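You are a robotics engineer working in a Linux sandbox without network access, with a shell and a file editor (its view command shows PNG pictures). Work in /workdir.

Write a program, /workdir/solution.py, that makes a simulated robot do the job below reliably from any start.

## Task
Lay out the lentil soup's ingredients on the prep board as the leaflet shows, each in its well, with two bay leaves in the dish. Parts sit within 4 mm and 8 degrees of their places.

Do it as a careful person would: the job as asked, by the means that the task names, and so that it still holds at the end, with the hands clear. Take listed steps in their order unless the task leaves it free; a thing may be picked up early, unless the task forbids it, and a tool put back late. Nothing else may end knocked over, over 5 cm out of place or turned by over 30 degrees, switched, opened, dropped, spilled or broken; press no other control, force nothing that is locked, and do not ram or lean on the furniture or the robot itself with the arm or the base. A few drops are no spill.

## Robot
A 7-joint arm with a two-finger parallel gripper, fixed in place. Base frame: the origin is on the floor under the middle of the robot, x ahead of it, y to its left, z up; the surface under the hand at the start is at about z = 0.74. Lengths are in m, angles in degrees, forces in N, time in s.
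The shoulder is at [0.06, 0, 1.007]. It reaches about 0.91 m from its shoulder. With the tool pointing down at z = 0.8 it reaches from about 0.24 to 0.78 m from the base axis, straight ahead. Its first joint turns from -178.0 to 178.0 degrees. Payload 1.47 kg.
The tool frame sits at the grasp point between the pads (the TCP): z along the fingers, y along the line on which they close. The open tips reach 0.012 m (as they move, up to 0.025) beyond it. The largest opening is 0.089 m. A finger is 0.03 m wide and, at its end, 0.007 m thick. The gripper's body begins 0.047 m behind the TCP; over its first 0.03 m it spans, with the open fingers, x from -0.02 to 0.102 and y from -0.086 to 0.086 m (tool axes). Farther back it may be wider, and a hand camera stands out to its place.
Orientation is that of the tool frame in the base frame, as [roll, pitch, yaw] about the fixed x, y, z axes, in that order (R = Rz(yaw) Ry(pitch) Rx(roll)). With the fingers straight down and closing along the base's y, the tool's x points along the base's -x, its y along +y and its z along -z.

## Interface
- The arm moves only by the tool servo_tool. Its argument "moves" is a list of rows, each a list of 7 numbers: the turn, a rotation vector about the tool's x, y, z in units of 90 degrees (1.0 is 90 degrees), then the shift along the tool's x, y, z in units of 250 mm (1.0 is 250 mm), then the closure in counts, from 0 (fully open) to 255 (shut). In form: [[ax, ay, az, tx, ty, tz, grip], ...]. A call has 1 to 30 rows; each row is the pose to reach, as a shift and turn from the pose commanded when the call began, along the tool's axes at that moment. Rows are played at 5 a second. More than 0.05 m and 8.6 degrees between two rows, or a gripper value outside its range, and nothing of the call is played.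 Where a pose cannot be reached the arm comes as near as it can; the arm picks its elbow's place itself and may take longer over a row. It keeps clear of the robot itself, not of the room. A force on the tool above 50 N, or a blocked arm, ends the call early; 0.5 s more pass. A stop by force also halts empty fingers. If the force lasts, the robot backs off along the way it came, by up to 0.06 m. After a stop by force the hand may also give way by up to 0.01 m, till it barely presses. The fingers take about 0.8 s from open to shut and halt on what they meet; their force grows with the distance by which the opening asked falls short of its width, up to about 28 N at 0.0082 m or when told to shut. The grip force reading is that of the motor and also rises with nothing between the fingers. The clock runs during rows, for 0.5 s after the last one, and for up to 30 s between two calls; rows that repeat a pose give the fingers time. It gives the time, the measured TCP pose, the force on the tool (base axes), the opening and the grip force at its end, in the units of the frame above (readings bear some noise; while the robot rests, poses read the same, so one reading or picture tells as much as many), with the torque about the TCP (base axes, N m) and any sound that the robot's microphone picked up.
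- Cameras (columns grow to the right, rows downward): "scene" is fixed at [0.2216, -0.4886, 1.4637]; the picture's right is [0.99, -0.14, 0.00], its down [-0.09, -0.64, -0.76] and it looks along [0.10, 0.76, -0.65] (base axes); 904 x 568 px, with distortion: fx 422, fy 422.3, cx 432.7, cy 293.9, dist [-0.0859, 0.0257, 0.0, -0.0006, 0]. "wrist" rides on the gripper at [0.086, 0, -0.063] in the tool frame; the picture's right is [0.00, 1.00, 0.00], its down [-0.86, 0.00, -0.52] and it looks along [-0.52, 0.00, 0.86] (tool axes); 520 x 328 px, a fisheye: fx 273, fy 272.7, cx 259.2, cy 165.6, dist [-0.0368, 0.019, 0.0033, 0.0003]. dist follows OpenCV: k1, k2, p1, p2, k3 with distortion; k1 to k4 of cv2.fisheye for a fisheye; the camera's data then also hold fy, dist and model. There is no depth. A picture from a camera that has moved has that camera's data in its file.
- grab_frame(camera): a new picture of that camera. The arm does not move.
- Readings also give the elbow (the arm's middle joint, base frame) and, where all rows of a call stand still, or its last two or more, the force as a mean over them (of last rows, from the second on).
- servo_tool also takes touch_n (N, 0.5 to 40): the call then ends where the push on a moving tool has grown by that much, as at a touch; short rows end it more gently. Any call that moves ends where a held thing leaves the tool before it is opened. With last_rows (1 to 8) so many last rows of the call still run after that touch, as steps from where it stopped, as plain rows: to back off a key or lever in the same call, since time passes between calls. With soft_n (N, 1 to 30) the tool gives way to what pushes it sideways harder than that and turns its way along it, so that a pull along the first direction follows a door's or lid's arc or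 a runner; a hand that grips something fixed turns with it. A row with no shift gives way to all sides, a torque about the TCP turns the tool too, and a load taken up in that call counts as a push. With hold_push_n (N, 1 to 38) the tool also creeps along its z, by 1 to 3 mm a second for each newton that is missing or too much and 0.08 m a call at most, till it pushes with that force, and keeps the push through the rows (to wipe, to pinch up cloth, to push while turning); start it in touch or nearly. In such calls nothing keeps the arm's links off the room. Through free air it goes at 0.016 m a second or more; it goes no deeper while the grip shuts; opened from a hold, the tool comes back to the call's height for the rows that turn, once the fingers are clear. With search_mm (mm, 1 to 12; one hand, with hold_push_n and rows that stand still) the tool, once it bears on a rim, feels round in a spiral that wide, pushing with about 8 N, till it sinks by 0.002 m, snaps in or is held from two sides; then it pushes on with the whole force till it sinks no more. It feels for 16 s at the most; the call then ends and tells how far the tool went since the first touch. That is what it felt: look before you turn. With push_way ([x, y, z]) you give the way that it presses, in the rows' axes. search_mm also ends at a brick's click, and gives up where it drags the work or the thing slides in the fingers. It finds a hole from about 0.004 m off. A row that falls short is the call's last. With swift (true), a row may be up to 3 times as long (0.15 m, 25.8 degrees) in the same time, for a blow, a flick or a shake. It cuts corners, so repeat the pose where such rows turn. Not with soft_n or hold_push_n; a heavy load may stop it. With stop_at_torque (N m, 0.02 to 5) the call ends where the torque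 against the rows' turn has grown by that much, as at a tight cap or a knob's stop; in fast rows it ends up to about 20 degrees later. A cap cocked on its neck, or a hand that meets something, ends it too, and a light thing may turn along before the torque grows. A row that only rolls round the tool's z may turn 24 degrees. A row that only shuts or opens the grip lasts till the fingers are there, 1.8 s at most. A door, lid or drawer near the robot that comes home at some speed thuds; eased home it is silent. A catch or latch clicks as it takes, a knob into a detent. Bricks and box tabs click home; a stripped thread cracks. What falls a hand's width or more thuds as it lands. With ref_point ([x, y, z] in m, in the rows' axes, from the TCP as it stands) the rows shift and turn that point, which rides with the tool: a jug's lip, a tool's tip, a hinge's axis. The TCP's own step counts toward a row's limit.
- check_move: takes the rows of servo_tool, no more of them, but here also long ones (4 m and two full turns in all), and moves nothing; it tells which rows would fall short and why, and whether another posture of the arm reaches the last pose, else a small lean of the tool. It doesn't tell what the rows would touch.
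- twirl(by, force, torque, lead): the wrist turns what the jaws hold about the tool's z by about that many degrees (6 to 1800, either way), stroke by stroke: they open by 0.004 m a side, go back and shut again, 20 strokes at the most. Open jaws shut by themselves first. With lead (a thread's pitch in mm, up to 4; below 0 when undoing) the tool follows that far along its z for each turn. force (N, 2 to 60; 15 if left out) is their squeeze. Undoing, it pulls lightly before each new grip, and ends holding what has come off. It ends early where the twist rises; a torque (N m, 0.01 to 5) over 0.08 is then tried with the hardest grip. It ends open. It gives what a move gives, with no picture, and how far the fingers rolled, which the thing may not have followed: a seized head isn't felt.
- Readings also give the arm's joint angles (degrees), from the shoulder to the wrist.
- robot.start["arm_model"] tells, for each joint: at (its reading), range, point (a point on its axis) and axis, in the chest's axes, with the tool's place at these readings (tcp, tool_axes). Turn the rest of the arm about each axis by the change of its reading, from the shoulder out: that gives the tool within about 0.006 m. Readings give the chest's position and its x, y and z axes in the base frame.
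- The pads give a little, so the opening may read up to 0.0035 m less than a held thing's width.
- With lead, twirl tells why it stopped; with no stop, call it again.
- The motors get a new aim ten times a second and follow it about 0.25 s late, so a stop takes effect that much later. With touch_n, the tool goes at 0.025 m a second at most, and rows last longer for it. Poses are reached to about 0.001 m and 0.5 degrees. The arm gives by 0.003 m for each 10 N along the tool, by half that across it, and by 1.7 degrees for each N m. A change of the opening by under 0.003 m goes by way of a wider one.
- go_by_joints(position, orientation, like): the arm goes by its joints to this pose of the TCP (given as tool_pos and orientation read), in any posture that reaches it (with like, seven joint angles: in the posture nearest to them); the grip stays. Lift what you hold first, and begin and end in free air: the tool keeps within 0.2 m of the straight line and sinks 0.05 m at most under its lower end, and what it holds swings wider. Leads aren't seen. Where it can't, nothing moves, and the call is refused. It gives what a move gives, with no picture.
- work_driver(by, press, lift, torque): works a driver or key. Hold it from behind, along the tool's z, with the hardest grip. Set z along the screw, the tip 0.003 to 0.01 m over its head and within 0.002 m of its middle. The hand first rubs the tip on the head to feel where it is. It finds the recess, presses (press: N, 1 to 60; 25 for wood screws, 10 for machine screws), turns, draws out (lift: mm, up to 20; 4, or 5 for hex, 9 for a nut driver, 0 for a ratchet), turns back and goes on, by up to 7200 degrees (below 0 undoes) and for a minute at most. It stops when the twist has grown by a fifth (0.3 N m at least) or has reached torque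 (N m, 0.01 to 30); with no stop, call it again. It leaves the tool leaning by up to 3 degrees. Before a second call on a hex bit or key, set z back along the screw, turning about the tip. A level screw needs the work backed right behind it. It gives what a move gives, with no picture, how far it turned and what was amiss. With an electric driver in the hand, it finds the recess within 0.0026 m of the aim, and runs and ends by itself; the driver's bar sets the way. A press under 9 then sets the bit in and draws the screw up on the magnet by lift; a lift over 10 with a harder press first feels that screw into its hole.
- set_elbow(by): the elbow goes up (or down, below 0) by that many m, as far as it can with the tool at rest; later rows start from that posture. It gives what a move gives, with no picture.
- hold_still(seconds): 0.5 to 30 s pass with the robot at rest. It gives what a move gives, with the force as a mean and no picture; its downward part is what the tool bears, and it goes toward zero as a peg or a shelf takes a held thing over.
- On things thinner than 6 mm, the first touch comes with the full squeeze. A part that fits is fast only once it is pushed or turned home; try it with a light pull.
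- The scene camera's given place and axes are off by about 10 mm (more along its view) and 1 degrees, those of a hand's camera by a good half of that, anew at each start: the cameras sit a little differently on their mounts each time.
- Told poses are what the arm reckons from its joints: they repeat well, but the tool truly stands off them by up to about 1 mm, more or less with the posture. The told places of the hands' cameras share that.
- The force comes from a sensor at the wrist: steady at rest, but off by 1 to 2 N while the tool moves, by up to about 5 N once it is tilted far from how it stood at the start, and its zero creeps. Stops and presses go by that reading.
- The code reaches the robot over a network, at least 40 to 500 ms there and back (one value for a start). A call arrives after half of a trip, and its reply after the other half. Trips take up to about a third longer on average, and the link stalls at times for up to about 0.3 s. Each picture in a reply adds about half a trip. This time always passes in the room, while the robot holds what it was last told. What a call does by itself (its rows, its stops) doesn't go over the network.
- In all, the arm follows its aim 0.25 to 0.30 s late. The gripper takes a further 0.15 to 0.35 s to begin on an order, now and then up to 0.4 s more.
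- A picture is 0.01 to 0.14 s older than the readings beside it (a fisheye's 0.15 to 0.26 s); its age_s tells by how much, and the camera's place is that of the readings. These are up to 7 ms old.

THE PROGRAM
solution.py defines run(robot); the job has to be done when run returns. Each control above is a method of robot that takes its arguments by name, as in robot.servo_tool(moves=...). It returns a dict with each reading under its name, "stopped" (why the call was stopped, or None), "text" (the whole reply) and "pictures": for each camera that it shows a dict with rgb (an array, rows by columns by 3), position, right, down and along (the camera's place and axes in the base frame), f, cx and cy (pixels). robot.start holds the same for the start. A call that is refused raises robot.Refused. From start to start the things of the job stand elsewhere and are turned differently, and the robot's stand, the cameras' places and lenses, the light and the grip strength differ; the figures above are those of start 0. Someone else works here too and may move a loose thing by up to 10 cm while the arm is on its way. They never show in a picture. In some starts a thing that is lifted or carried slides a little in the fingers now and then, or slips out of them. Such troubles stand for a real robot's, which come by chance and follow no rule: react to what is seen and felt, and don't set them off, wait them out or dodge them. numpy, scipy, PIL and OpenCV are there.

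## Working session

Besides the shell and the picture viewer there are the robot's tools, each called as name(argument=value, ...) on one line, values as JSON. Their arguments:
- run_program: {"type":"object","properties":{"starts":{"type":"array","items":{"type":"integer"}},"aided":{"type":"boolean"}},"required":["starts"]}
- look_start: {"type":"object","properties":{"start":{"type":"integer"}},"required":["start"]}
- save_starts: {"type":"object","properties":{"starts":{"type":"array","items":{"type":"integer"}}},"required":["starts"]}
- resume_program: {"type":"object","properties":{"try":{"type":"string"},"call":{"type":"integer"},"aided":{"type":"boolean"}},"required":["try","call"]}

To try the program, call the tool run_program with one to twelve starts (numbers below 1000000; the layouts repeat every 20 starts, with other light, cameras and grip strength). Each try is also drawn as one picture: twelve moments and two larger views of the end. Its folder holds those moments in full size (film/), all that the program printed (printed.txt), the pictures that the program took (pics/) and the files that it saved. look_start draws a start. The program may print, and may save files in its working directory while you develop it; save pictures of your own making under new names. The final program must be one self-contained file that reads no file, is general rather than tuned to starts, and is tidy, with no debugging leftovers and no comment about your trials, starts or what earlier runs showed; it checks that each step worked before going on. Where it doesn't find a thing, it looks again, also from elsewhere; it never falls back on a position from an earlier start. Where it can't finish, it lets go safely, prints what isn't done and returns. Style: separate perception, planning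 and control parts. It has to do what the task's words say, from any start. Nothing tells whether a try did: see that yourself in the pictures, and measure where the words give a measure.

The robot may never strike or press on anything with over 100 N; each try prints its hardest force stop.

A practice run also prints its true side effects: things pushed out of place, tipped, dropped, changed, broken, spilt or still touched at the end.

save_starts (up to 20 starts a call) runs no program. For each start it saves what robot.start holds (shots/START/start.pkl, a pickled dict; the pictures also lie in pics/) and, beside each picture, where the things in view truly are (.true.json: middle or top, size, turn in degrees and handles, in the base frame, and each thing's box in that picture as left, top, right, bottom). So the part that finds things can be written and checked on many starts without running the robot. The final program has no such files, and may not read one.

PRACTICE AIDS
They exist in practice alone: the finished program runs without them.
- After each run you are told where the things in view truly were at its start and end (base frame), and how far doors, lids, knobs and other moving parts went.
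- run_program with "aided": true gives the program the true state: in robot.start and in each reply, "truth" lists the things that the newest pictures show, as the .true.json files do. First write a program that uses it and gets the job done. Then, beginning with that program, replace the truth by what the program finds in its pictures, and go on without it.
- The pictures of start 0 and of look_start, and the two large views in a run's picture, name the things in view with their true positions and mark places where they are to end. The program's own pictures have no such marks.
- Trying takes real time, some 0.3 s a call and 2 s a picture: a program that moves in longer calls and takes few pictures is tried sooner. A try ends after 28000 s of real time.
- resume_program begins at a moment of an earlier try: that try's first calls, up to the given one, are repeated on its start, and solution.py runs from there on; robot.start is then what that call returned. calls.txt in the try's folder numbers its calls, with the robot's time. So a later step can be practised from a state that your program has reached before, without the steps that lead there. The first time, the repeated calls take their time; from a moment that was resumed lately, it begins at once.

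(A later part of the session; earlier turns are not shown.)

View /workdir/v/a.png

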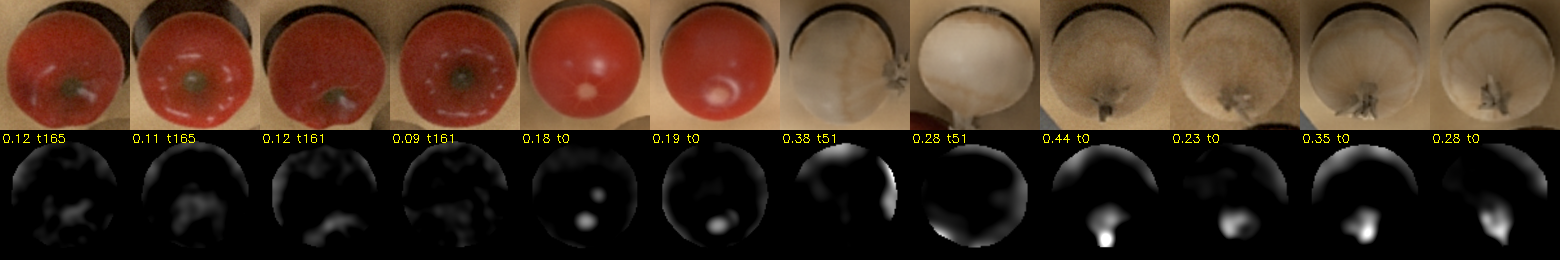

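```bash
cd /workdir/dev && wc -l p*.py && cat p0_geom.py p1_models.py p1_shapes.py
```

```text
  121 p0_geom.py
   71 p1_models.py
  157 p1_shapes.py
  215 p2_fit.py
  116 p2_marks.py
  322 p2_scene.py
  120 p2_view.py
  255 p3_moves.py
   95 p3_plan.py
  444 p4_control.py
 1916 total
"""Lays out the lentil soup's ingredients on the prep board, in the leaflet's order.

Perception fits models of the board and the things to the hand camera's pictures.  Planning chooses
grasps, viewpoints and routes over a height map.  Control moves each part, looks whether it sits in its
place, and finds it and moves it again where it doesn't.
"""

import collections
import contextlib
import functools
import itertools

import cv2
import numpy as np
from scipy import ndimage
from scipy.interpolate import CubicSpline
from scipy.spatial.transform import Rotation

# =============================================================================
# Geometry.  Poses are 4 x 4 matrices; lengths are in m and angles in degrees.
# =============================================================================

MM = 0.001
EX, EY, EZ = np.eye(3)


def unit(v):
    return v / np.maximum(np.linalg.norm(v, axis=-1, keepdims=True), 1e-12)


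def turn(vector):
    """The rotation matrix of a rotation vector."""
    return Rotation.from_rotvec(np.asarray(vector, float), degrees=True).as_matrix()


def turn_vector(matrix):
    return Rotation.from_matrix(matrix).as_rotvec(degrees=True)


def pose(position=(0, 0, 0), rotation=None, yaw=0.0):
    matrix = np.eye(4)
    matrix[:3, :3] = turn(EZ * yaw) if rotation is None else rotation
    matrix[:3, 3] = position
    return matrix


def inverse(matrix):
    return np.linalg.inv(matrix)


def apply(matrix, points):
    return np.asarray(points, float) @ matrix[:3, :3].T + matrix[:3, 3]


def carried(matrices, points):
    """The same points at each of these poses."""
    return points @ matrices[:, :3, :3].transpose(0, 2, 1) + matrices[:, None, :3, 3]


def shifted(matrix, shift):
    return pose(matrix[:3, 3] + shift, matrix[:3, :3])


def wrap(angle):
    return (angle + 180.0) % 360.0 - 180.0


def bearing(v):
    return np.degrees(np.arctan2(v[..., 1], v[..., 0]))


def heading(angle):
    return np.array([np.cos(np.radians(angle)), np.sin(np.radians(angle)), 0.0])


def angle_between(a, b):
    return np.degrees(np.arccos(np.clip(np.sum(unit(a) * unit(b), -1), -1, 1)))


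def turn_between(a, b):
    """The least rotation that takes one direction into another."""
    return turn(unit(np.cross(a, b)) * angle_between(a, b))


def gap(a, b):
    """How far two poses are apart: distance and angle."""
    return np.linalg.norm(a[:3, 3] - b[:3, 3]), np.linalg.norm(turn_vector(a[:3, :3].T @ b[:3, :3]))


FINGERS_DOWN = np.diag([1.0, -1.0, -1.0])


def hand_rotation(spin, lean=0.0, toward=0.0):
    """Fingers down, camera on the side of the bearing spin; then the fingers lean toward a bearing."""
    return turn(np.cross(heading(toward), EZ) * lean) @ turn(EZ * spin) @ FINGERS_DOWN


def wrist_roll(tools):
    """The roll of the wrist that tool poses ask for; 0 with the camera facing the arm's base from beyond."""
    x, z = tools[..., :3, 0], tools[..., :3, 2]
    level = x[..., :2] + z[..., :2] * (x[..., 2] / (1 - z[..., 2]))[..., None]
    return wrap(bearing(level) - bearing(tools[..., :2, 3]))


def blend(a, b, shares):
    """Tool poses from a to b, rolling the way that keeps the wrist off its stops."""
    ends = []
    for tool in (a, b):
        z = tool[:3, 2]
        ends.append(np.r_[tool[:3, 3], unit(np.cross(-EZ, z)) * angle_between(-EZ, z),
                          bearing(tool[:3, 3]) + wrist_roll(tool)])
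    states = ends[0] + np.outer(shares, ends[1] - ends[0])
    return np.array([pose(s[:3], turn(s[3:6]) @ turn(EZ * s[6]) @ FINGERS_DOWN) for s in states])


def path_steps(a, b, shift, angle):
    """Tool poses from a (left out) to b, no farther apart than this shift and angle."""
    probe = blend(a, b, np.linspace(0, 1, 9))
    distance, sweep = np.sum([gap(p, q) for p, q in zip(probe, probe[1:])], 0)
    count = int(np.ceil(max(1, distance / shift, sweep / angle)))
    return blend(a, b, np.arange(1, count + 1) / count)


# =============================================================================
# The kit: the board's drawing, and the shapes and colours of the things.
# =============================================================================

TABLE_HEIGHT = 0.740
BOARD_HALF = (0.180, 0.125)
BOARD_THICKNESS = 0.020
WELL_DEPTH = 0.012
SLATE_HALF = (0.440, 0.170)
SLATE_THICKNESS = 0.012
BOARD_HEIGHT = TABLE_HEIGHT + SLATE_THICKNESS + BOARD_THICKNESS

# Wells as (x, y, half length, half width, corner radius) in mm, in the leaflet's order.  The board's
# frame has its origin in the middle of the top face and its y toward the leaflet.
WELLS = {name: np.array(figures) * MM for name, figures in {
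    "jar": (-135, 82, 29, 29, 29),
    "coriander": (100, 82, 21, 21, 21),
    "cumin": (25, 82, 21, 21, 21),
    "oregano": (-50, 82, 21, 21, 21),
    "tomato": (-62, 0, 28.5, 28.5, 28.5),
    "onion": (-135, 0, 25, 25, 25),
    "first potato": (8, 6, 27, 27, 27),
    "second potato": (78, 16, 27, 27, 27),
    "squash": (27, -82, 45, 26, 0),
    "sausage": (-100, -82, 70, 19, 0),
    "dish": (127, -70, 42, 42, 42)}.items()}
LEAF_PLACES = {"first leaf": (0.127, -0.059, -0.006), "second leaf": (0.127, -0.081, -0.006)}
DISH_FLOOR = 0.0085  # how far under the dish's middle a leaf lies in it
TO_WALL = 0.0018  # the sausage rolls easily toward its outer side, so that side is laid by the well's wall
RACK_SLOTS = ((-0.020, 0, 0.022), (0.020, 0, 0.022))  # the middles of upright leaves, in the rack's frame
SLOT_LEANS, SLOT_TWIST = (-12.5, 0, 12.5), -3.0


def box_distance(points, half, corner=0.0):
    """The signed distance of points of a plane from a rectangle with rounded corners."""
    q = np.abs(points[..., :2]) - half + corner
    return np.linalg.norm(np.maximum(q, 0), axis=-1) + np.minimum(q.max(-1), 0) - corner


def ground_height(points):
    """The height of board, slate or table under points of the board's frame."""
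    on_board = box_distance(points, BOARD_HALF) < 0
    height = np.where(box_distance(points, SLATE_HALF) < 0, 0.0, -SLATE_THICKNESS) - BOARD_THICKNESS * ~on_board
    for well in WELLS.values():
        height[box_distance(points[..., :2] - well[:2], well[2:4], well[4]) < 0] = -WELL_DEPTH
    return height


def ring(count):
    angles = np.linspace(0, 2 * np.pi, count, endpoint=False)
    return np.c_[np.cos(angles), np.sin(angles), np.zeros(count)]


def board_edges():
    """Points on the edges of the board's top face, with the directions that lead off the face."""
    points, normals = [], []
    for figures, sign in [(w, -1) for w in WELLS.values()] + [(np.r_[0, 0, BOARD_HALF, 0], 1)]:
        middle, half = np.r_[figures[:2], 0], np.r_[figures[2:4], 0]
        if figures[4]:
            outward = ring(32)
            points.append(middle + outward * half)
            normals.append(sign * outward)
            continue
        for outward in ring(4):
            along = np.cross(EZ, outward)
            shares = np.linspace(-0.88, 0.88, int(abs(along @ half) / 0.005) + 2)
            points.append(middle + (outward + np.outer(shares, along)) * half)
            normals.append(np.tile(sign * outward, (len(shares), 1)))
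    return np.vstack(points) - EZ * 0.5 * MM, np.vstack(normals)


class Shape:
    """A thing's skin: a grid of points in mm whose rows are closed loops, with a paint for each point.

    Overlapping runs of rows make convex pieces.  A label is a disc on the top face: radius, height and the paint round it.
    """

    def __init__(self, grid, paints, run=None, label=None, dots=None):
        self.grid = grid = grid * MM
        run = run or len(grid)
        self.pieces = [grid[first:first + run].reshape(-1, 3) for first in range(0, len(grid) - run + 1, run // 2)]
        self.label = label and (lathe([label[:2]], 40)[0] * MM, label[2])
        self.dots = dots
        self.cloud = ndimage.zoom(np.concatenate([grid, grid[:, :1]], 1), (3, 4, 1), order=1).reshape(-1, 3)
        self.low, self.high = grid.min((0, 1)), grid.max((0, 1))
        self.corners = grid.reshape(-1, 3)[np.unique(np.argmax(grid.reshape(-1, 3) @ directions(120).T, axis=0))]
        beside = np.roll(grid, -1, 1)
        middles = ((grid + beside)[1:] + (grid + beside)[:-1]).reshape(-1, 3) / 4
        facets = np.cross(beside[1:] - grid[:-1], beside[:-1] - grid[1:]).reshape(-1, 3) / 2
        areas = np.linalg.norm(facets, axis=1)
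        chosen = np.random.default_rng(0).permutation(np.searchsorted(
            np.cumsum(areas), (np.arange(SKIN_SPOTS) + 0.5) * areas.sum() / SKIN_SPOTS))
        self.spots = middles[chosen]
        self.normals = unit(facets[chosen]) * np.sign(np.sum(facets * middles))
        self.spot_paints = np.broadcast_to(paints, grid.shape[:2])[1:].ravel()[chosen]
        self.paints = tuple(sorted(set(self.spot_paints) - {ANY}))


# Small marks on a skin: their places and size, and the mix of red, green and blue in which they stand out.
Dots = collections.namedtuple("Dots", "points size mix")
SKIN_SPOTS = 600
ANY = "any"


def directions(count):
    """Directions spread evenly over the sphere."""
    height, angle = np.linspace(-1, 1, count), np.arange(count) * np.pi * (3 - np.sqrt(5))
    return np.c_[np.sqrt(1 - height ** 2)[:, None] * np.c_[np.cos(angle), np.sin(angle)], height]


def lathe(profile, count=47):
    """The grid of a body turned about z, from rows of (radius, height)."""
    profile = np.array(profile, float)
    return profile[:, None, :1] * ring(count) + profile[:, None, 1:] * EZ


def smooth(rows, count):
    """A smooth curve through the rows."""
    return CubicSpline(np.linspace(0, 1, len(rows)), rows)(np.linspace(0, 1, count))


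def turned(*rows, label=None):
    """A body turned about z, from rows of (radius, height, the paint that leads up to them)."""
    profile, paints = [rows[0][:2]], [rows[0][2]]
    for before, row in zip(rows, rows[1:]):
        count = int(np.hypot(row[0] - before[0], row[1] - before[1]) / 4) + 1
        profile += list(np.linspace(before[:2], row[:2], count + 1)[1:])
        paints += [row[2]] * count
    return Shape(lathe(profile), np.array(paints)[:, None], label=label)


def tin(paint):
    return turned((0, -19, ANY), (19, -19, ANY), (19.8, -18, paint), (19.8, 18, paint), (18.7, 19, paint),
                  (15, 19, paint), (0, 19, ANY), label=(14.9, 19, paint))


def bulb(profile, paint, crown):
    return Shape(lathe(np.maximum(smooth(profile, 31), (0, -21.5))), paint, dots=crown)


def potato():
    """A lumpy body whose radius is a polynomial of the direction."""
    angles = np.linspace(0, np.pi, 31)
    way = lathe(np.c_[np.sin(angles), -np.cos(angles)])
    powers = [p for p in itertools.product(range(5), repeat=3) if sum(p) in (3, 4)]
    terms = (1.0, -3.0, -2.2, 2.4, -3.9, 4.3, 0.6, -0.7, 0.1, 2.9, -0.3, 1.6, -3.0, 0.3, 1.4, 0.0, -2.1, 4.8, 0.2,
             -4.7, 5.1, 0.1, -0.3, 0.2, 4.6)
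    eyes = [(-16.4, -16.2, -0.2), (2.2, -20.1, 2.1), (-4.7, 20.2, 3.5), (-14.4, 14.4, 7.1), (-15.8, -12.2, 10.4),
            (6.9, 16.8, 10.6), (16.3, 9.2, 12.8), (10.3, -12.0, 15.8)]
    radius = 21 + sum(term * np.prod(way ** power, -1) for term, power in zip(terms, powers))
    return Shape(way * radius[..., None], "potato", dots=Dots(np.array(eyes) * MM, 1.3 * MM, (-1, 0, 0)))


def sausage():
    """Bent, with the tied tip toward -x and the outer side toward +y."""
    stations = [(0, -58.5), (7.9, -57), (11.6, -53), *[(13.8, x) for x in range(-44, 52, 10)],
                (13.6, 57), (10.3, 60), (0, 61)]
    grid = lathe(stations, 23)[..., [2, 0, 1]]
    angle, radius = grid[..., 0] / 290, 290 + grid[..., 1]
    return Shape(np.dstack([radius * np.sin(angle), radius * np.cos(angle) - 287.3, grid[..., 2]]), "sausage", 4)


def squash():
    """A wedge of a hollow fruit along x, lying on one cut face, with the other toward -y."""
    steps, angles = np.linspace(0, np.pi, 25), np.radians(np.linspace(0, 78, 11))
    x, arc = -41.3 * np.cos(steps), np.c_[np.cos(angles), 0.97 * np.sin(angles)]
    outer = (smooth([49.7, 46.6, 41.5, 40.3, 44.8], 25) * np.sin(steps))[:, None, None] * arc
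    inner = 21 * np.sqrt(np.maximum(1 - (x / 26) ** 2, 0))[:, None, None] * arc[::-2]
    faces = [np.linspace(a, b, 5, axis=1)[:, 1:-1] for a, b in ((outer[:, -1], inner[:, 0]), (inner[:, -1], outer[:, 0]))]
    loops = np.concatenate([outer, faces[0], inner, faces[1]], 1) + (-20.7, -20)
    paints = ["rind"] * 10 + ["flesh"] * 4 + [ANY] * 5 + ["flesh"] * 4
    return Shape(np.dstack([np.broadcast_to(x[:, None], loops.shape[:2]), loops]), paints, 5)


def leaf():
    """Flat, with the stalk toward -x."""
    half = smooth([1.0, 7.0, 9.8, 10.3, 9.1, 5.6, 0.7], 25)[:, None]
    loops = np.broadcast_arrays(np.linspace(-30, 30, 25)[:, None], half * ring(16)[:, 0], 0.6 * ring(16)[:, 1])
    return Shape(np.dstack(loops), "leaf")


def rack():
    """The block with two slots that the leaves stand in."""
    corners = np.array([(-1, -1), (1, -1), (1, 1), (-1, 1), (-1, -1)]) * (39.8, 19.8)
    loop = np.vstack([np.linspace(a, b, 6, endpoint=False) for a, b in zip(corners, corners[1:])])
    rows = [(1, z) for z in np.linspace(-13, 13, 5)] + [(scale, 13) for scale in (0.75, 0.5, 0.25, 0)]
    return Shape(np.array([np.c_[loop * scale, np.full(len(loop), z)] for scale, z in [(0, -13)] + rows]), "wood")


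SHAPES = {
    "jar": turned((0, -43, ANY), (25, -43, ANY), (28, -40, "lentils"), (28, 24, "lentils"), (28, 31, ANY),
                  (27.8, 41.5, "gold"), (26.4, 42.8, "gold"), (22, 42.8, "gold"), (0, 42.8, "paper"), label=(22, 42.8, "gold")),
    "coriander": tin("yellow"),
    "cumin": tin("blue"),
    "oregano": tin("green"),
    "paprika": tin("red"),
    "tomato": bulb([(0, -21), (12.5, -21.3), (23, -14), (25.9, -1), (21.6, 12), (11.5, 19.5), (0, 20.8)],
                   "tomato", Dots(EZ[None] * 20.3 * MM, 2 * MM, (0, 1, -0.6))),
    "onion": bulb([(0, -21.5), (11.5, -20), (19.7, -11.5), (24.7, 0), (22.4, 12.7), (12.5, 21.2), (0, 22.5)],
                  "onion", Dots(EZ[None] * 24 * MM, 2.5 * MM, (-1, 0, 0))),
    "potato": potato(),
    "squash": squash(),
    "sausage": sausage(),
    "dish": turned((0, -14.5, ANY), (32, -14.5, ANY), (34, -10, "china"), (46.7, 12, "china"), (46.7, 13.6, "china"),
                   (44, 13.6, "china"), (33, -10.5, "china"), (0, -10.5, "china")),
    "leaf": leaf(),
    "rack": rack()}

# Paints as ranges of hue (degrees), saturation and lightness, with the slate as the neutral grey.
PAINTS = {
    "blue": ((-145, -80), (0.14, 2.0), (-3, 0.5)),
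    "red": ((0, 10), (0.50, 1.25), (-3, 1)),
    "tomato": ((8, 36), (0.90, 2.0), (-3, 1)),
    "potato": ((10, 31), (0.60, 1.0), (-3, 1)),
    "sausage": ((19, 44), (0.62, 1.45), (-3, 1)),
    "onion": ((46, 63), (0.22, 0.55), (-0.8, 2)),
    "lentils": ((48, 66), (0.22, 0.65), (-1.0, 1)),
    "wood": ((45, 68), (0.40, 0.95), (-1.2, 1)),
    "flesh": ((61, 70), (0.66, 1.2), (-1.0, 1)),
    "gold": ((66, 77), (0.52, 1.4), (-1.2, 2)),
    "yellow": ((71, 87), (0.70, 3.0), (-2, 2)),
    "leaf": ((69, 90), (0.17, 0.45), (-1.0, 1)),
    "rind": ((73, 118), (0.18, 0.70), (-3, -0.45)),
    "green": ((86, 138), (0.42, 1.3), (-3, 1)),
    "paper": ((45, 70), (0.07, 0.22), (-0.3, 2)),
    "china": ((-180, 180), (0.0, 0.10), (0.25, 2))}
```

```bash
cd /workdir/dev && cat p2_marks.py p2_scene.py
```

```text
FAINT_DOT = 0.07
SHIFTED = np.array([0.005, 0.005, 0.005, 0.05, 0.05, 0.05])  # the spread of a fit that finds a shift alone


def dot_map(shape, place, view, hidden):
    """How much each pixel that shows a shape looks like one of its dots."""
    inside, scale = np.zeros_like(view.usable), view.focal[0] / np.linalg.norm(view.eye - place[:3, 3])
    cv2.fillConvexPoly(inside, cv2.convexHull(view.project(apply(place, 0.93 * shape.corners)).astype(np.int32)), 1)
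    front = apply(place, shape.spots[shape.normals @ place[:3, :3].T @ (view.eye - place[:3, 3]) > 0])
    for pixel in view.project(front[hidden(front, view.eye)]):
        cv2.circle(inside, np.rint(pixel).astype(int), round(3 * MM * scale), 0, -1)
    inside *= view.usable
    shade = np.log(view.rgb + 8) @ np.float32(shape.dots.mix) * inside
    fine, coarse = (cv2.GaussianBlur(shade, (0, 0), size) / (cv2.GaussianBlur(inside, (0, 0), size) + 1e-3)
                    for size in np.multiply((0.8, 3), shape.dots.size * scale))
    return (fine - coarse) * inside


def dot_scores(shape, places, views, maps):
    """For each pose, above 0 where the shape's dots show in the pictures, and below where they should and don't."""
    dots, sums = carried(places, shape.dots.points), 0
    for view, shown in zip(views, maps):
        pixels = view.project(dots)
        facing = np.sum(unit(dots - places[:, None, :3, 3]) * unit(view.eye - dots), -1)
        weights = np.clip((facing - 0.25) / 0.3, 0, 1) * sample(view.usable, pixels)
        sums = sums + np.array([np.sum(weights * (sample(shown, pixels) - FAINT_DOT), 1), weights.sum(1)])
    return sums[0] / (sums[1] + 0.25 * len(views) * np.sqrt(len(shape.dots.points)))


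def with_rotations(place, rotations):
    places = np.tile(place, (len(rotations), 1, 1))
    places[:, :3, :3] = rotations
    return places


def turn_to_dots(shape, place, views, rotations, hidden):
    """The pose with that one of these rotations at which the shape's dots match best, and its score."""
    places = with_rotations(place, rotations)
    scores = dot_scores(shape, places, views, [dot_map(shape, place, view, hidden) for view in views])
    return places[scores.argmax()], scores.max()


def rough_turns(shape, place, views, rotations, hidden, count):
    """A few poses with rotations out of these, well apart, at which the shape's dots lie near dots in the pictures."""
    disc = cv2.getStructuringElement(cv2.MORPH_ELLIPSE, (7, 7))
    places, found = with_rotations(place, rotations), []
    maps = [cv2.dilate(dot_map(shape, place, view, hidden), disc) for view in views]
    places = places[np.argsort(-dot_scores(shape, places, views, maps))]
    while len(places) and len(found) < count:
        found.append(places[0])
        dots = carried(places, shape.dots.points)
        places = places[np.linalg.norm(dots - dots[0], axis=-1).mean(1) > 0.008]
    return found


def fit_by_dots(shape, views, place, hidden):
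    """The fit near a pose, with the outline giving the place and the dots the turn; and the dots' score."""
    random = np.random.default_rng(0)
    for spread in (6, 3, 1.2):
        rotations = turn(random.normal(size=(500, 3)) * spread) @ place[:3, :3]
        place, score = turn_to_dots(shape, place, views, rotations, hidden)
        place, quality = fit_shape(shape, views, place, SHIFTED, hidden, reaches=(3, 2))
    return Fit(place, quality), score


def turn_to_label(shape, place, views):
    """The pose turned about its axis, by a right angle at most, so that x runs along the label's lines."""
    radius, _, height = shape.label[0][0]
    grid = level_grid(EZ * height, (radius, radius), 0.5 * MM)
    inside = np.hypot(grid[..., 0], grid[..., 1]) < radius - 1.5 * MM
    ink = np.zeros(inside.sum())
    for view in views:
        pixels = view.project(apply(place, grid))
        if angle_between(place[:3, 2], view.eye - place[:3, 3]) < 55 and sample(view.usable, pixels[inside]).min() > 0.99:
            shade = np.log(sample(view.rgb, pixels).mean(-1) + 8)
            ink += cv2.morphologyEx(shade, cv2.MORPH_BLACKHAT, np.ones((9, 9)))[inside]
    ink -= ink.mean()
    angles, lines, scores = range(-90, 90), np.arange(-radius, radius, 0.7 * MM), []
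    for angle in angles:
        near = np.exp(-(np.subtract.outer(grid[inside] @ heading(angle + 90), lines) / (0.8 * MM)) ** 2)
        scores.append(np.sum((ink @ near) ** 2 / (near.sum(0) + 1)))
    clear = max(scores) > 2 * np.median(scores) and ink.std() > 0.03
    return place @ pose(yaw=angles[np.argmax(scores)]) if clear else place


def covers(shape, place, points, margin=0.0):
    """Which points lie over or under a flat, convex shape."""
    ways = ring(36).T
    return np.all(apply(inverse(place), points) @ ways < np.max(shape.corners @ ways, axis=0) + margin, axis=-1)


def rough_flats(shape, floor, views, hidden, count):
    """Rough poses of one or two like, flat shapes, which may overlap, that best explain their paint on a floor."""
    grid, yaws = apply(floor, level_grid(np.zeros(3), (0.045, 0.045), MM)), range(0, 360, 6)
    seen = [sample(view.usable, view.project(grid)) * ~hidden(grid, view.eye) for view in views]
    likes = [sample(view.likeness(*shape.paints), view.project(grid)) for view in views]
    evidence = np.float32(np.sum(np.multiply(seen, likes) * 2 - seen, 0) / np.maximum(np.sum(seen, 0), 1))
    masks = [np.float32(covers(shape, pose(yaw=yaw), level_grid(np.zeros(3), shape.high[[0, 0]], MM))) for yaw in yaws]

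    def best(others, among=range(len(yaws))):
        left = evidence * ~np.any([covers(shape, other, grid) for other in others], axis=0)
        gains = np.array([cv2.filter2D(left, -1, masks[index], borderType=cv2.BORDER_CONSTANT) for index in among])
        index, row, column = np.unravel_index(gains.argmax(), gains.shape)
        return pose(grid[row, column], floor[:3, :3] @ turn(EZ * yaws[among[index]])), gains.max() / masks[0].sum()

    first, share = best([])
    rated = [(share, [first])]
    for among in np.array_split(range(len(yaws)), 10) if count > 1 else ():
        pair = [best([], among)[0]]
        for _ in range(4):
            pair = [pair[-1], best(pair[-1:])[0]]
        both = covers(shape, pair[0], grid) | covers(shape, pair[1], grid)
        rated.append((evidence[both].sum() / masks[0].sum() - 0.15, pair))
    return max(rated, key=lambda item: item[0])[1]


# =============================================================================
# Perception: the scene, as far as it is known.
# =============================================================================

class Thing:
    """A thing of the kit.  Its goal is in the board's frame, its place (None while unknown) in the base frame."""

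    def __init__(self, name):
        self.name, self.kind = name, name.split()[-1]
        self.shape, self.goal, self.place, self.roll = SHAPES[self.kind], None, None, 0.0
        if name in WELLS:
            self.goal = pose([*WELLS[name][:2], -WELL_DEPTH - self.shape.low[2]] + EY * TO_WALL * (name == "sausage"))
        elif name in LEAF_PLACES:
            self.goal = pose(LEAF_PLACES[name])

    @property
    def middle(self):
        return self.place[:3, 3]

    @property
    def tilt(self):
        return angle_between(self.place[:3, 2], EZ)

    @property
    def in_rack(self):
        return self.kind == "leaf" and (self.place is None or self.tilt > 60)

    @property
    def is_round(self):
        """Whether it looks the same however it is turned about its axis."""
        return self.kind in ("tomato", "onion", "dish")

    @property
    def is_turned(self):
        """Whether its outline does."""
        return self.is_round or bool(self.shape.label)


class Terrain:
    """Heights on a grid in the board's frame: of the ground, and of the things and the leaflet on it."""

    PITCH, HALF = 0.002, np.array([0.62, 0.42])
    GRID = level_grid(np.zeros(3), HALF, PITCH)
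    GROUND = ground_height(GRID).astype(np.float32)
    RIMS = cv2.dilate(GROUND, np.ones((3, 3)))
    LEAFLET = np.clip((GRID[..., 1] - 0.185) * np.tan(np.radians(60)) - 0.032, -1, 0.24).astype(np.float32)

    def __init__(self, board, things):
        self.into, self.tops, self.grown = inverse(board), self.LEAFLET.copy(), {}
        for thing in things:
            np.maximum.at(self.tops, *self.locate(apply(thing.place, thing.shape.cloud)))
        self.tops = cv2.morphologyEx(self.tops, cv2.MORPH_CLOSE, np.ones((3, 3)))
        self.surface = np.maximum(self.GROUND, self.tops)

    def locate(self, points):
        """The grid cells of points of the base frame, and their heights in the board's frame."""
        local = apply(self.into, points)
        cells = np.rint((np.clip(local[..., :2], -self.HALF, self.HALF) + self.HALF) / self.PITCH).astype(int)
        return (cells[..., 1], cells[..., 0]), local[..., 2].astype(np.float32)

    def heights(self, margin, with_ground):
        """The heights of the things, or of all, grown sideways by a margin."""
        if (margin, with_ground) not in self.grown:
            disc = cv2.getStructuringElement(cv2.MORPH_ELLIPSE, (2 * round(margin / self.PITCH) + 1,) * 2)
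            self.grown[margin, with_ground] = cv2.dilate(self.surface if with_ground else self.tops, disc)
        return self.grown[margin, with_ground]

    def headroom(self, points, margin=0.0, with_ground=True):
        """How high points are over whatever lies within a margin of them."""
        cells, height = self.locate(points)
        return height - self.heights(margin, with_ground)[cells]

    def free_ground(self, near, radius):
        """Points of the ground round a point that have nothing on them."""
        points = (self.GRID + EZ * self.GROUND[..., None])[::3, ::3][(self.tops < self.GROUND)[::3, ::3]]
        points = apply(inverse(self.into), points)
        return points[np.linalg.norm(points[:, :2] - near[:2], axis=1) < radius]

    def clear_of_ground(self, points):
        cells, height = self.locate(points)
        return height - self.RIMS[cells]

    def hidden(self, points, eye):
        """Which points can't be seen from the eye."""
        steps = np.array([3, 6, 10, 15, 22, 31, 43, 58, 76])[:, None] * MM
        return self.headroom(points[..., None, :] + unit(eye - points)[..., None, :] * steps).min(-1) < -MM


SURE, LIKELY, FAINT = 0.45, 0.28, 0.08  # qualities of a fit
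# How far a thing may be off its expected pose, along and about x, y and z.
AT_REST = np.array([0.005, 0.005, 0.0005, 0.5, 0.5, 10])
TUMBLED = np.array([0.005, 0.005, 0.005, 8, 8, 8])
LYING = np.array([0.005, 0.005, 0.001, 1, 1, 10])
IN_HAND = np.array([0.001, 0.0007, 0.004, 0.05, 0.05, 0.05])
IN_SLOT = np.array([0.0007, 0.0007, 0.0005, 0.5, 1, 0.5])
NUDGED = np.array([0.001, 0.001, 0.0003, 0.05, 0.05, 0.2])
ANY_TURNS = Rotation.random(12000, random_state=0).as_matrix()
# The turns about x, from the usual posture, in which things also come to rest.
TUMBLES = {"jar": [90], "coriander": [90], "cumin": [90], "oregano": [90], "squash": [102]}


class Scene:
    """The board and the things, kept up to date from the hand camera's pictures."""

    def __init__(self):
        self.camera, self.board = Camera(), None
        self.parts = [Thing(name) for name in (*WELLS, *LEAF_PLACES)]
        self.rack, self.dish, self.leaves = Thing("rack"), self.parts[len(WELLS) - 1], self.parts[len(WELLS):]
        self.things = [Thing("paprika"), self.rack] + self.parts

    def terrain(self, *without):
        return Terrain(self.board, [thing for thing in self.things if thing not in without and thing.place is not None])

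    def in_dish(self, thing):
        return (thing.kind == "leaf" and not thing.in_rack and self.dish.place is not None
                and np.linalg.norm((thing.middle - self.dish.middle)[:2]) < 0.035)

    def spot_board(self, view, guess):
        """Looks for the board near a guess, in a picture from above."""
        score, board = board_candidates(view, guess[:3, 3], 0.36, 0.004, 1)[0]
        self.camera.error[:] = 0
        self.board, support = fit_board([view], board, (0.003, 0.003, 1e-4, 0.01, 0.01, 3), (12, 8, 5, 3), True)
        beside = level_grid(-EZ * BOARD_THICKNESS, (0.22, 0.16), 0.004).reshape(-1, 3)
        pixels = view.project(apply(self.board, beside[box_distance(beside, BOARD_HALF) > 0.015]))
        if score < 0.45 or support.mean() < 0.5:
            return False
        self.camera.grey = np.median(sample(view.rgb, pixels)[sample(view.usable, pixels) > 0.99], axis=0)
        return True

    def calibrate(self, views):
        """Fits the board and the camera's error to pictures from several sides."""
        for reaches in ((14, 10, 6, 3), (3, 2, 2)):
            self.board, support = fit_board(views, self.board, (0.01, 0.01, 0.005, 0.05, 0.05, 3), reaches, True)
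        return support.mean() > 0.5

    def track_board(self, view):
        """Where a picture shows that the board has been pushed, moves it and the things on it along."""
        _, stayed = fit_board([view], self.board, NUDGED, (3, 2))
        board, moved = fit_board([view], self.board, (0.01, 0.01, 1e-5, 0.001, 0.001, 2), (16, 10, 6, 3, 2))
        if moved.sum() > max(60, 0.4 * len(moved)) and moved.mean() > stayed.mean() + 0.15:
            self.move_board(board)

    def move_board(self, board):
        for thing in self.things:
            if thing.place is not None and box_distance(apply(inverse(self.board), thing.middle), BOARD_HALF) < 0:
                thing.place = board @ inverse(self.board) @ thing.place
        self.board = board

    def board_in(self, views):
        """The board's pose as these pictures show it, which is free of the arm's small errors there."""
        return fit_board(views, self.board, NUDGED, (4, 2))[0]

    def fit_at_rest(self, thing, views, place, hidden):
        """The fit of a thing that rests as at this pose, and near it."""
        spread = AT_REST * (1, 1, 1, 1, 1, 0.001 if thing.is_turned and place[2, 2] > 0.9 else 1)
        seeds = scatter(place[None], (0.004, 0.004, 0, 0, 0, 0), 60, np.random.default_rng(0))
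        starts = place, search_pose(thing.shape, views, seeds, (0.002, 0.002, 0, 0, 0, 0), hidden)
        return best_fit(fit_shape(thing.shape, views, start, spread, hidden) for start in starts)

    def follow(self, thing, view):
        """Fits a thing that rests near its last place; tells whether it is there."""
        fit = self.fit_at_rest(thing, [view], thing.place, self.terrain(thing).hidden)
        if fit.quality > LIKELY:
            self.adopt(thing, fit.place, [view], 9)
        return fit.quality > LIKELY

    def postures(self, thing):
        """For each way in which a thing rests, its rotations at the yaws that look different."""
        return [self.board[:3, :3] @ turn(np.outer([0] if thing.is_turned and not tumble else range(0, 360, 15), EZ))
                @ turn(EX * tumble) for tumble in (0, *TUMBLES.get(thing.kind, ()))]

    def search(self, thing, views):
        """Fits of a thing on the free ground that these pictures show, the best first."""
        terrain, fits = self.terrain(thing), []
        for view, rotations in itertools.product(views, self.postures(thing)):
            cells = terrain.free_ground(view.eye, 0.24)
            if thing is self.rack:  # it has the board's colour
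                cells = cells[box_distance(apply(terrain.into, cells), BOARD_HALF) > 0.02]
            for seeds in rough_poses(thing.shape, view, cells, rotations, 3):
                place = search_pose(thing.shape, [view], seeds, (0.004, 0.004, 0, 0, 0, 10 * (len(rotations) > 1)))
                if terrain.headroom(place[:3, 3], with_ground=False) > 0:
                    place, quality = self.fit_at_rest(thing, [view], place, terrain.hidden)
                    alone = 1 - paint_scores(thing.shape, place[None], [view])[1][0] ** 2
                    fits.append(Fit(place, quality * alone * min(1.25 * share_seen(thing.shape, place, view, terrain.hidden), 1)))
        return sorted(fits, key=lambda fit: -fit.quality)

    def is_taken(self, thing, place):
        """Whether a thing's twin is known to be at this pose."""
        return any(other.place is not None and gap(other.place, place)[0] < 0.008
                   for other in self.parts if other.kind == thing.kind and other is not thing)

    def slots(self):
        """The poses of leaves that stand upright in the rack's slots."""
        rack = self.rack.place @ pose(yaw=180 * (self.rack.place[:3, 0] @ self.board[:3, 0] < 0))
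        return [rack @ pose(slot, turn(EY * -90) @ turn(EZ * SLOT_TWIST)) for slot in RACK_SLOTS]

    def search_rack(self, leaf, views):
        """Looks for a leaf that stands or leans in a free slot of the rack; tells whether it is found."""
        hidden = self.terrain(leaf).hidden
        for slot in self.slots():
            if not self.is_taken(leaf, slot):
                starts = [slot @ pose([-0.020, 0, 0], turn(EY * lean)) @ pose([0.020, 0, 0]) for lean in SLOT_LEANS]
                fit = best_fit(fit_shape(leaf.shape, views, start, IN_SLOT, hidden, self.board[:3, :3]) for start in starts)
                if fit.quality > LIKELY:
                    leaf.place = fit.place
                    return True
        return False

    def fit_freely(self, thing, views, hidden):
        """The fit of a thing near its last place that may have turned over, or lean on something."""
        shape, random, starts = thing.shape, np.random.default_rng(0), [thing.place]
        for rotations in self.postures(thing):
            seeds = np.array([pose(thing.middle, rotation) for rotation in rotations])
            starts.append(search_pose(shape, views, scatter(seeds, TUMBLED * 1.5, 1000 // len(seeds), random), TUMBLED, hidden))
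        if not shape.dots:
            fits = [fit_shape(shape, views, start, TUMBLED, hidden) for start in starts]
            for reaches in ((9, 6, 4, 3, 2), (6, 4, 3, 2), (3, 2, 2)):
                fits.append(fit_shape(shape, views, best_fit(fits).place, TUMBLED, hidden, reaches=reaches))
            return best_fit(fits)
        starts += [self.settled(thing, shifted(start, side)) for start in starts for side in ring(6) * 0.005]
        place = best_fit(fit_shape(shape, views, start, SHIFTED, hidden) for start in starts).place
        starts = [pose(place[:3, 3], thing.place[:3, :3]), place, *rough_turns(shape, place, views, ANY_TURNS, hidden, 10)]
        rated = [fit_by_dots(shape, views, start, hidden) for start in starts]
        return max(rated, key=lambda item: item[0].quality * (1 + 3 * item[1]) + 0.03 * (item is rated[0]))[0]

    def settled(self, thing, place):
        """The nearest pose at which a thing rests on level ground."""
        up = place[2, :3]
        ups = [turn(EX * tumble)[2] for tumble in (0, *TUMBLES.get(thing.kind, ()))]
        if thing.is_turned:
            ups = ups @ turn(EZ * (90 - bearing(up)))
        rotation = place[:3, :3] @ turn_between(max(ups, key=up.dot), up)
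        ground = self.board[2, 3] + ground_height(apply(inverse(self.board), place[None, :3, 3]))[0]
        return pose([*place[:2, 3], ground - np.min(thing.shape.spots @ rotation[2])], rotation)

    def examine(self, thing, views, needed=LIKELY):
        """Fits a thing near its last place, however it lies, to pictures from two sides; tells whether it is there."""
        if self.in_dish(thing):
            return self.examine_dish(thing, views)
        hidden = self.terrain(thing).hidden
        fit = self.fit_freely(thing, views, hidden)
        if thing.kind == "leaf":
            fit = self.fit_either_way(thing, views, fit.place, hidden)
        resting = self.settled(thing, fit.place)
        if thing.kind != "potato":
            starts = [start for start in (thing.place, resting)
                      if not thing.shape.dots or angle_between(start[2, :3], fit.place[2, :3]) < 15]
            sunk = np.min(apply(fit.place, thing.shape.spots)[:, 2]) < np.min(apply(resting, thing.shape.spots)[:, 2]) - 0.004
            fit = best_fit([Fit(fit.place, 0 if sunk else fit.quality / 1.15)]
                           + [self.fit_at_rest(thing, views, start, hidden) for start in starts])
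        if fit.quality <= needed or self.is_taken(thing, fit.place):
            return False
        thing.place = turn_to_label(thing.shape, fit.place, views) if thing.shape.label else fit.place
        return True

    def fit_either_way(self, leaf, views, place, hidden):
        """The fit of a leaf near a pose, as that is or end for end."""
        starts = [place @ pose([shift, 0, 0], yaw=yaw) for shift in (-0.003, 0, 0.003) for yaw in (0, 180)]
        return best_fit(fit_shape(leaf.shape, views, start, LYING, hidden, reaches=(4, 3, 2, 2)) for start in starts)

    def examine_dish(self, leaf, views):
        """Fits the leaves in the dish, which may touch or overlap; tells whether this one is among them."""
        leaves = [other for other in self.leaves if other is not leaf and self.in_dish(other)] + [leaf]
        behind, floor = self.terrain(*leaves).hidden, pose(self.dish.middle - EZ * DISH_FLOOR, self.board[:3, :3])
        places, fits = rough_flats(leaf.shape, floor, views, behind, len(leaves)), []
        for place in places:
            others = [other for other in places if other is not place]
            fits.append(self.fit_either_way(leaf, views, place, lambda points, eye: behind(points, eye) | np.any(
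                [covers(leaf.shape, other, points, MM) for other in others], axis=0)))
        places = sorted((fit.place for fit in fits if fit.quality > LIKELY), key=lambda p: -p[:3, 3] @ self.board[:3, 1])
        for other, place in zip(self.leaves if len(places) > 1 else leaves, places):
            other.place = place
        return len(places) == len(leaves)

    def adopt(self, thing, place, views, reach):
        """Takes a pose as the thing's place, turned about the vertical to the thing's marks."""
        if thing.shape.label:
            place = turn_to_label(thing.shape, place, views)
        elif thing.kind == "potato":
            rotations = turn(np.outer(np.arange(-reach, reach + 0.1, 0.5), EZ)) @ place[:3, :3]
            place = turn_to_dots(thing.shape, place, views, rotations, self.terrain(thing).hidden)[0]
        thing.place = place

    def measure_roll(self, thing, views):
        """Notes if the sausage has rolled, from the bend of its upper outline in low pictures from both sides."""
        def lower_half(points, _):
            return points[..., 2] < thing.middle[2] + 0.004

        place, axes = thing.place, thing.place[:3, :3]
        for _ in range(2):
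            place = fit_shape(thing.shape, views, place, (0.003, 0.003, 0.003, 20, 0.5, 3), lower_half, axes, (3, 2)).place
        roll = turn_vector(self.board[:3, :3].T @ place[:3, :3])[0]
        thing.place = self.settled(thing, place)
        thing.roll = np.clip(roll, -11, 11) if abs(roll) > 7 else 0.0

    def gone(self, view, near):
        """The things near a given one that this picture should show and doesn't."""
        things = []
        for thing in self.things:
            if thing.place is not None and thing.kind != "leaf" and 0 < np.linalg.norm(thing.middle - near.middle) < 0.2:
                hidden = self.terrain(thing).hidden
                if (share_seen(thing.shape, thing.place, view, hidden) > 0.7
                        and paint_scores(thing.shape, thing.place[None], [view], hidden=hidden)[0] < 0.2):
                    things.append(thing)
        return things

    def in_hand(self, thing, view, tool, grip):
        """The fit of a thing between the fingers, in the tool's frame; it may have slid down from this grip."""
        hidden, axes = self.terrain(thing).hidden, turn(EZ * (bearing(tool[:3, 1]) - 90))
        fits = [fit_shape(thing.shape, [view], shifted(tool @ grip, -EZ * slide), IN_HAND, hidden, axes, (4, 3, 2))
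                for slide in (0, 0.004, 0.008, 0.012)]
        place, quality = max(fits, key=lambda fit: fit.quality + 0.02 * (fit is fits[0]))
        place[:2, 3] = (place[:2, 3] + (tool @ grip)[:2, 3]) / 2
        return Fit(inverse(tool) @ place, quality)

    def misfit(self, thing, board):
        """How far a thing is from its goal: distance, turn about the vertical, and tilt."""
        off = inverse(board @ thing.goal) @ thing.place
        yaw = 0 if thing.is_round else abs(turn_vector(off[:3, :3])[2])
        return np.array([np.linalg.norm(off[:3, 3]), yaw, angle_between(off[:3, 2], EZ)])
```

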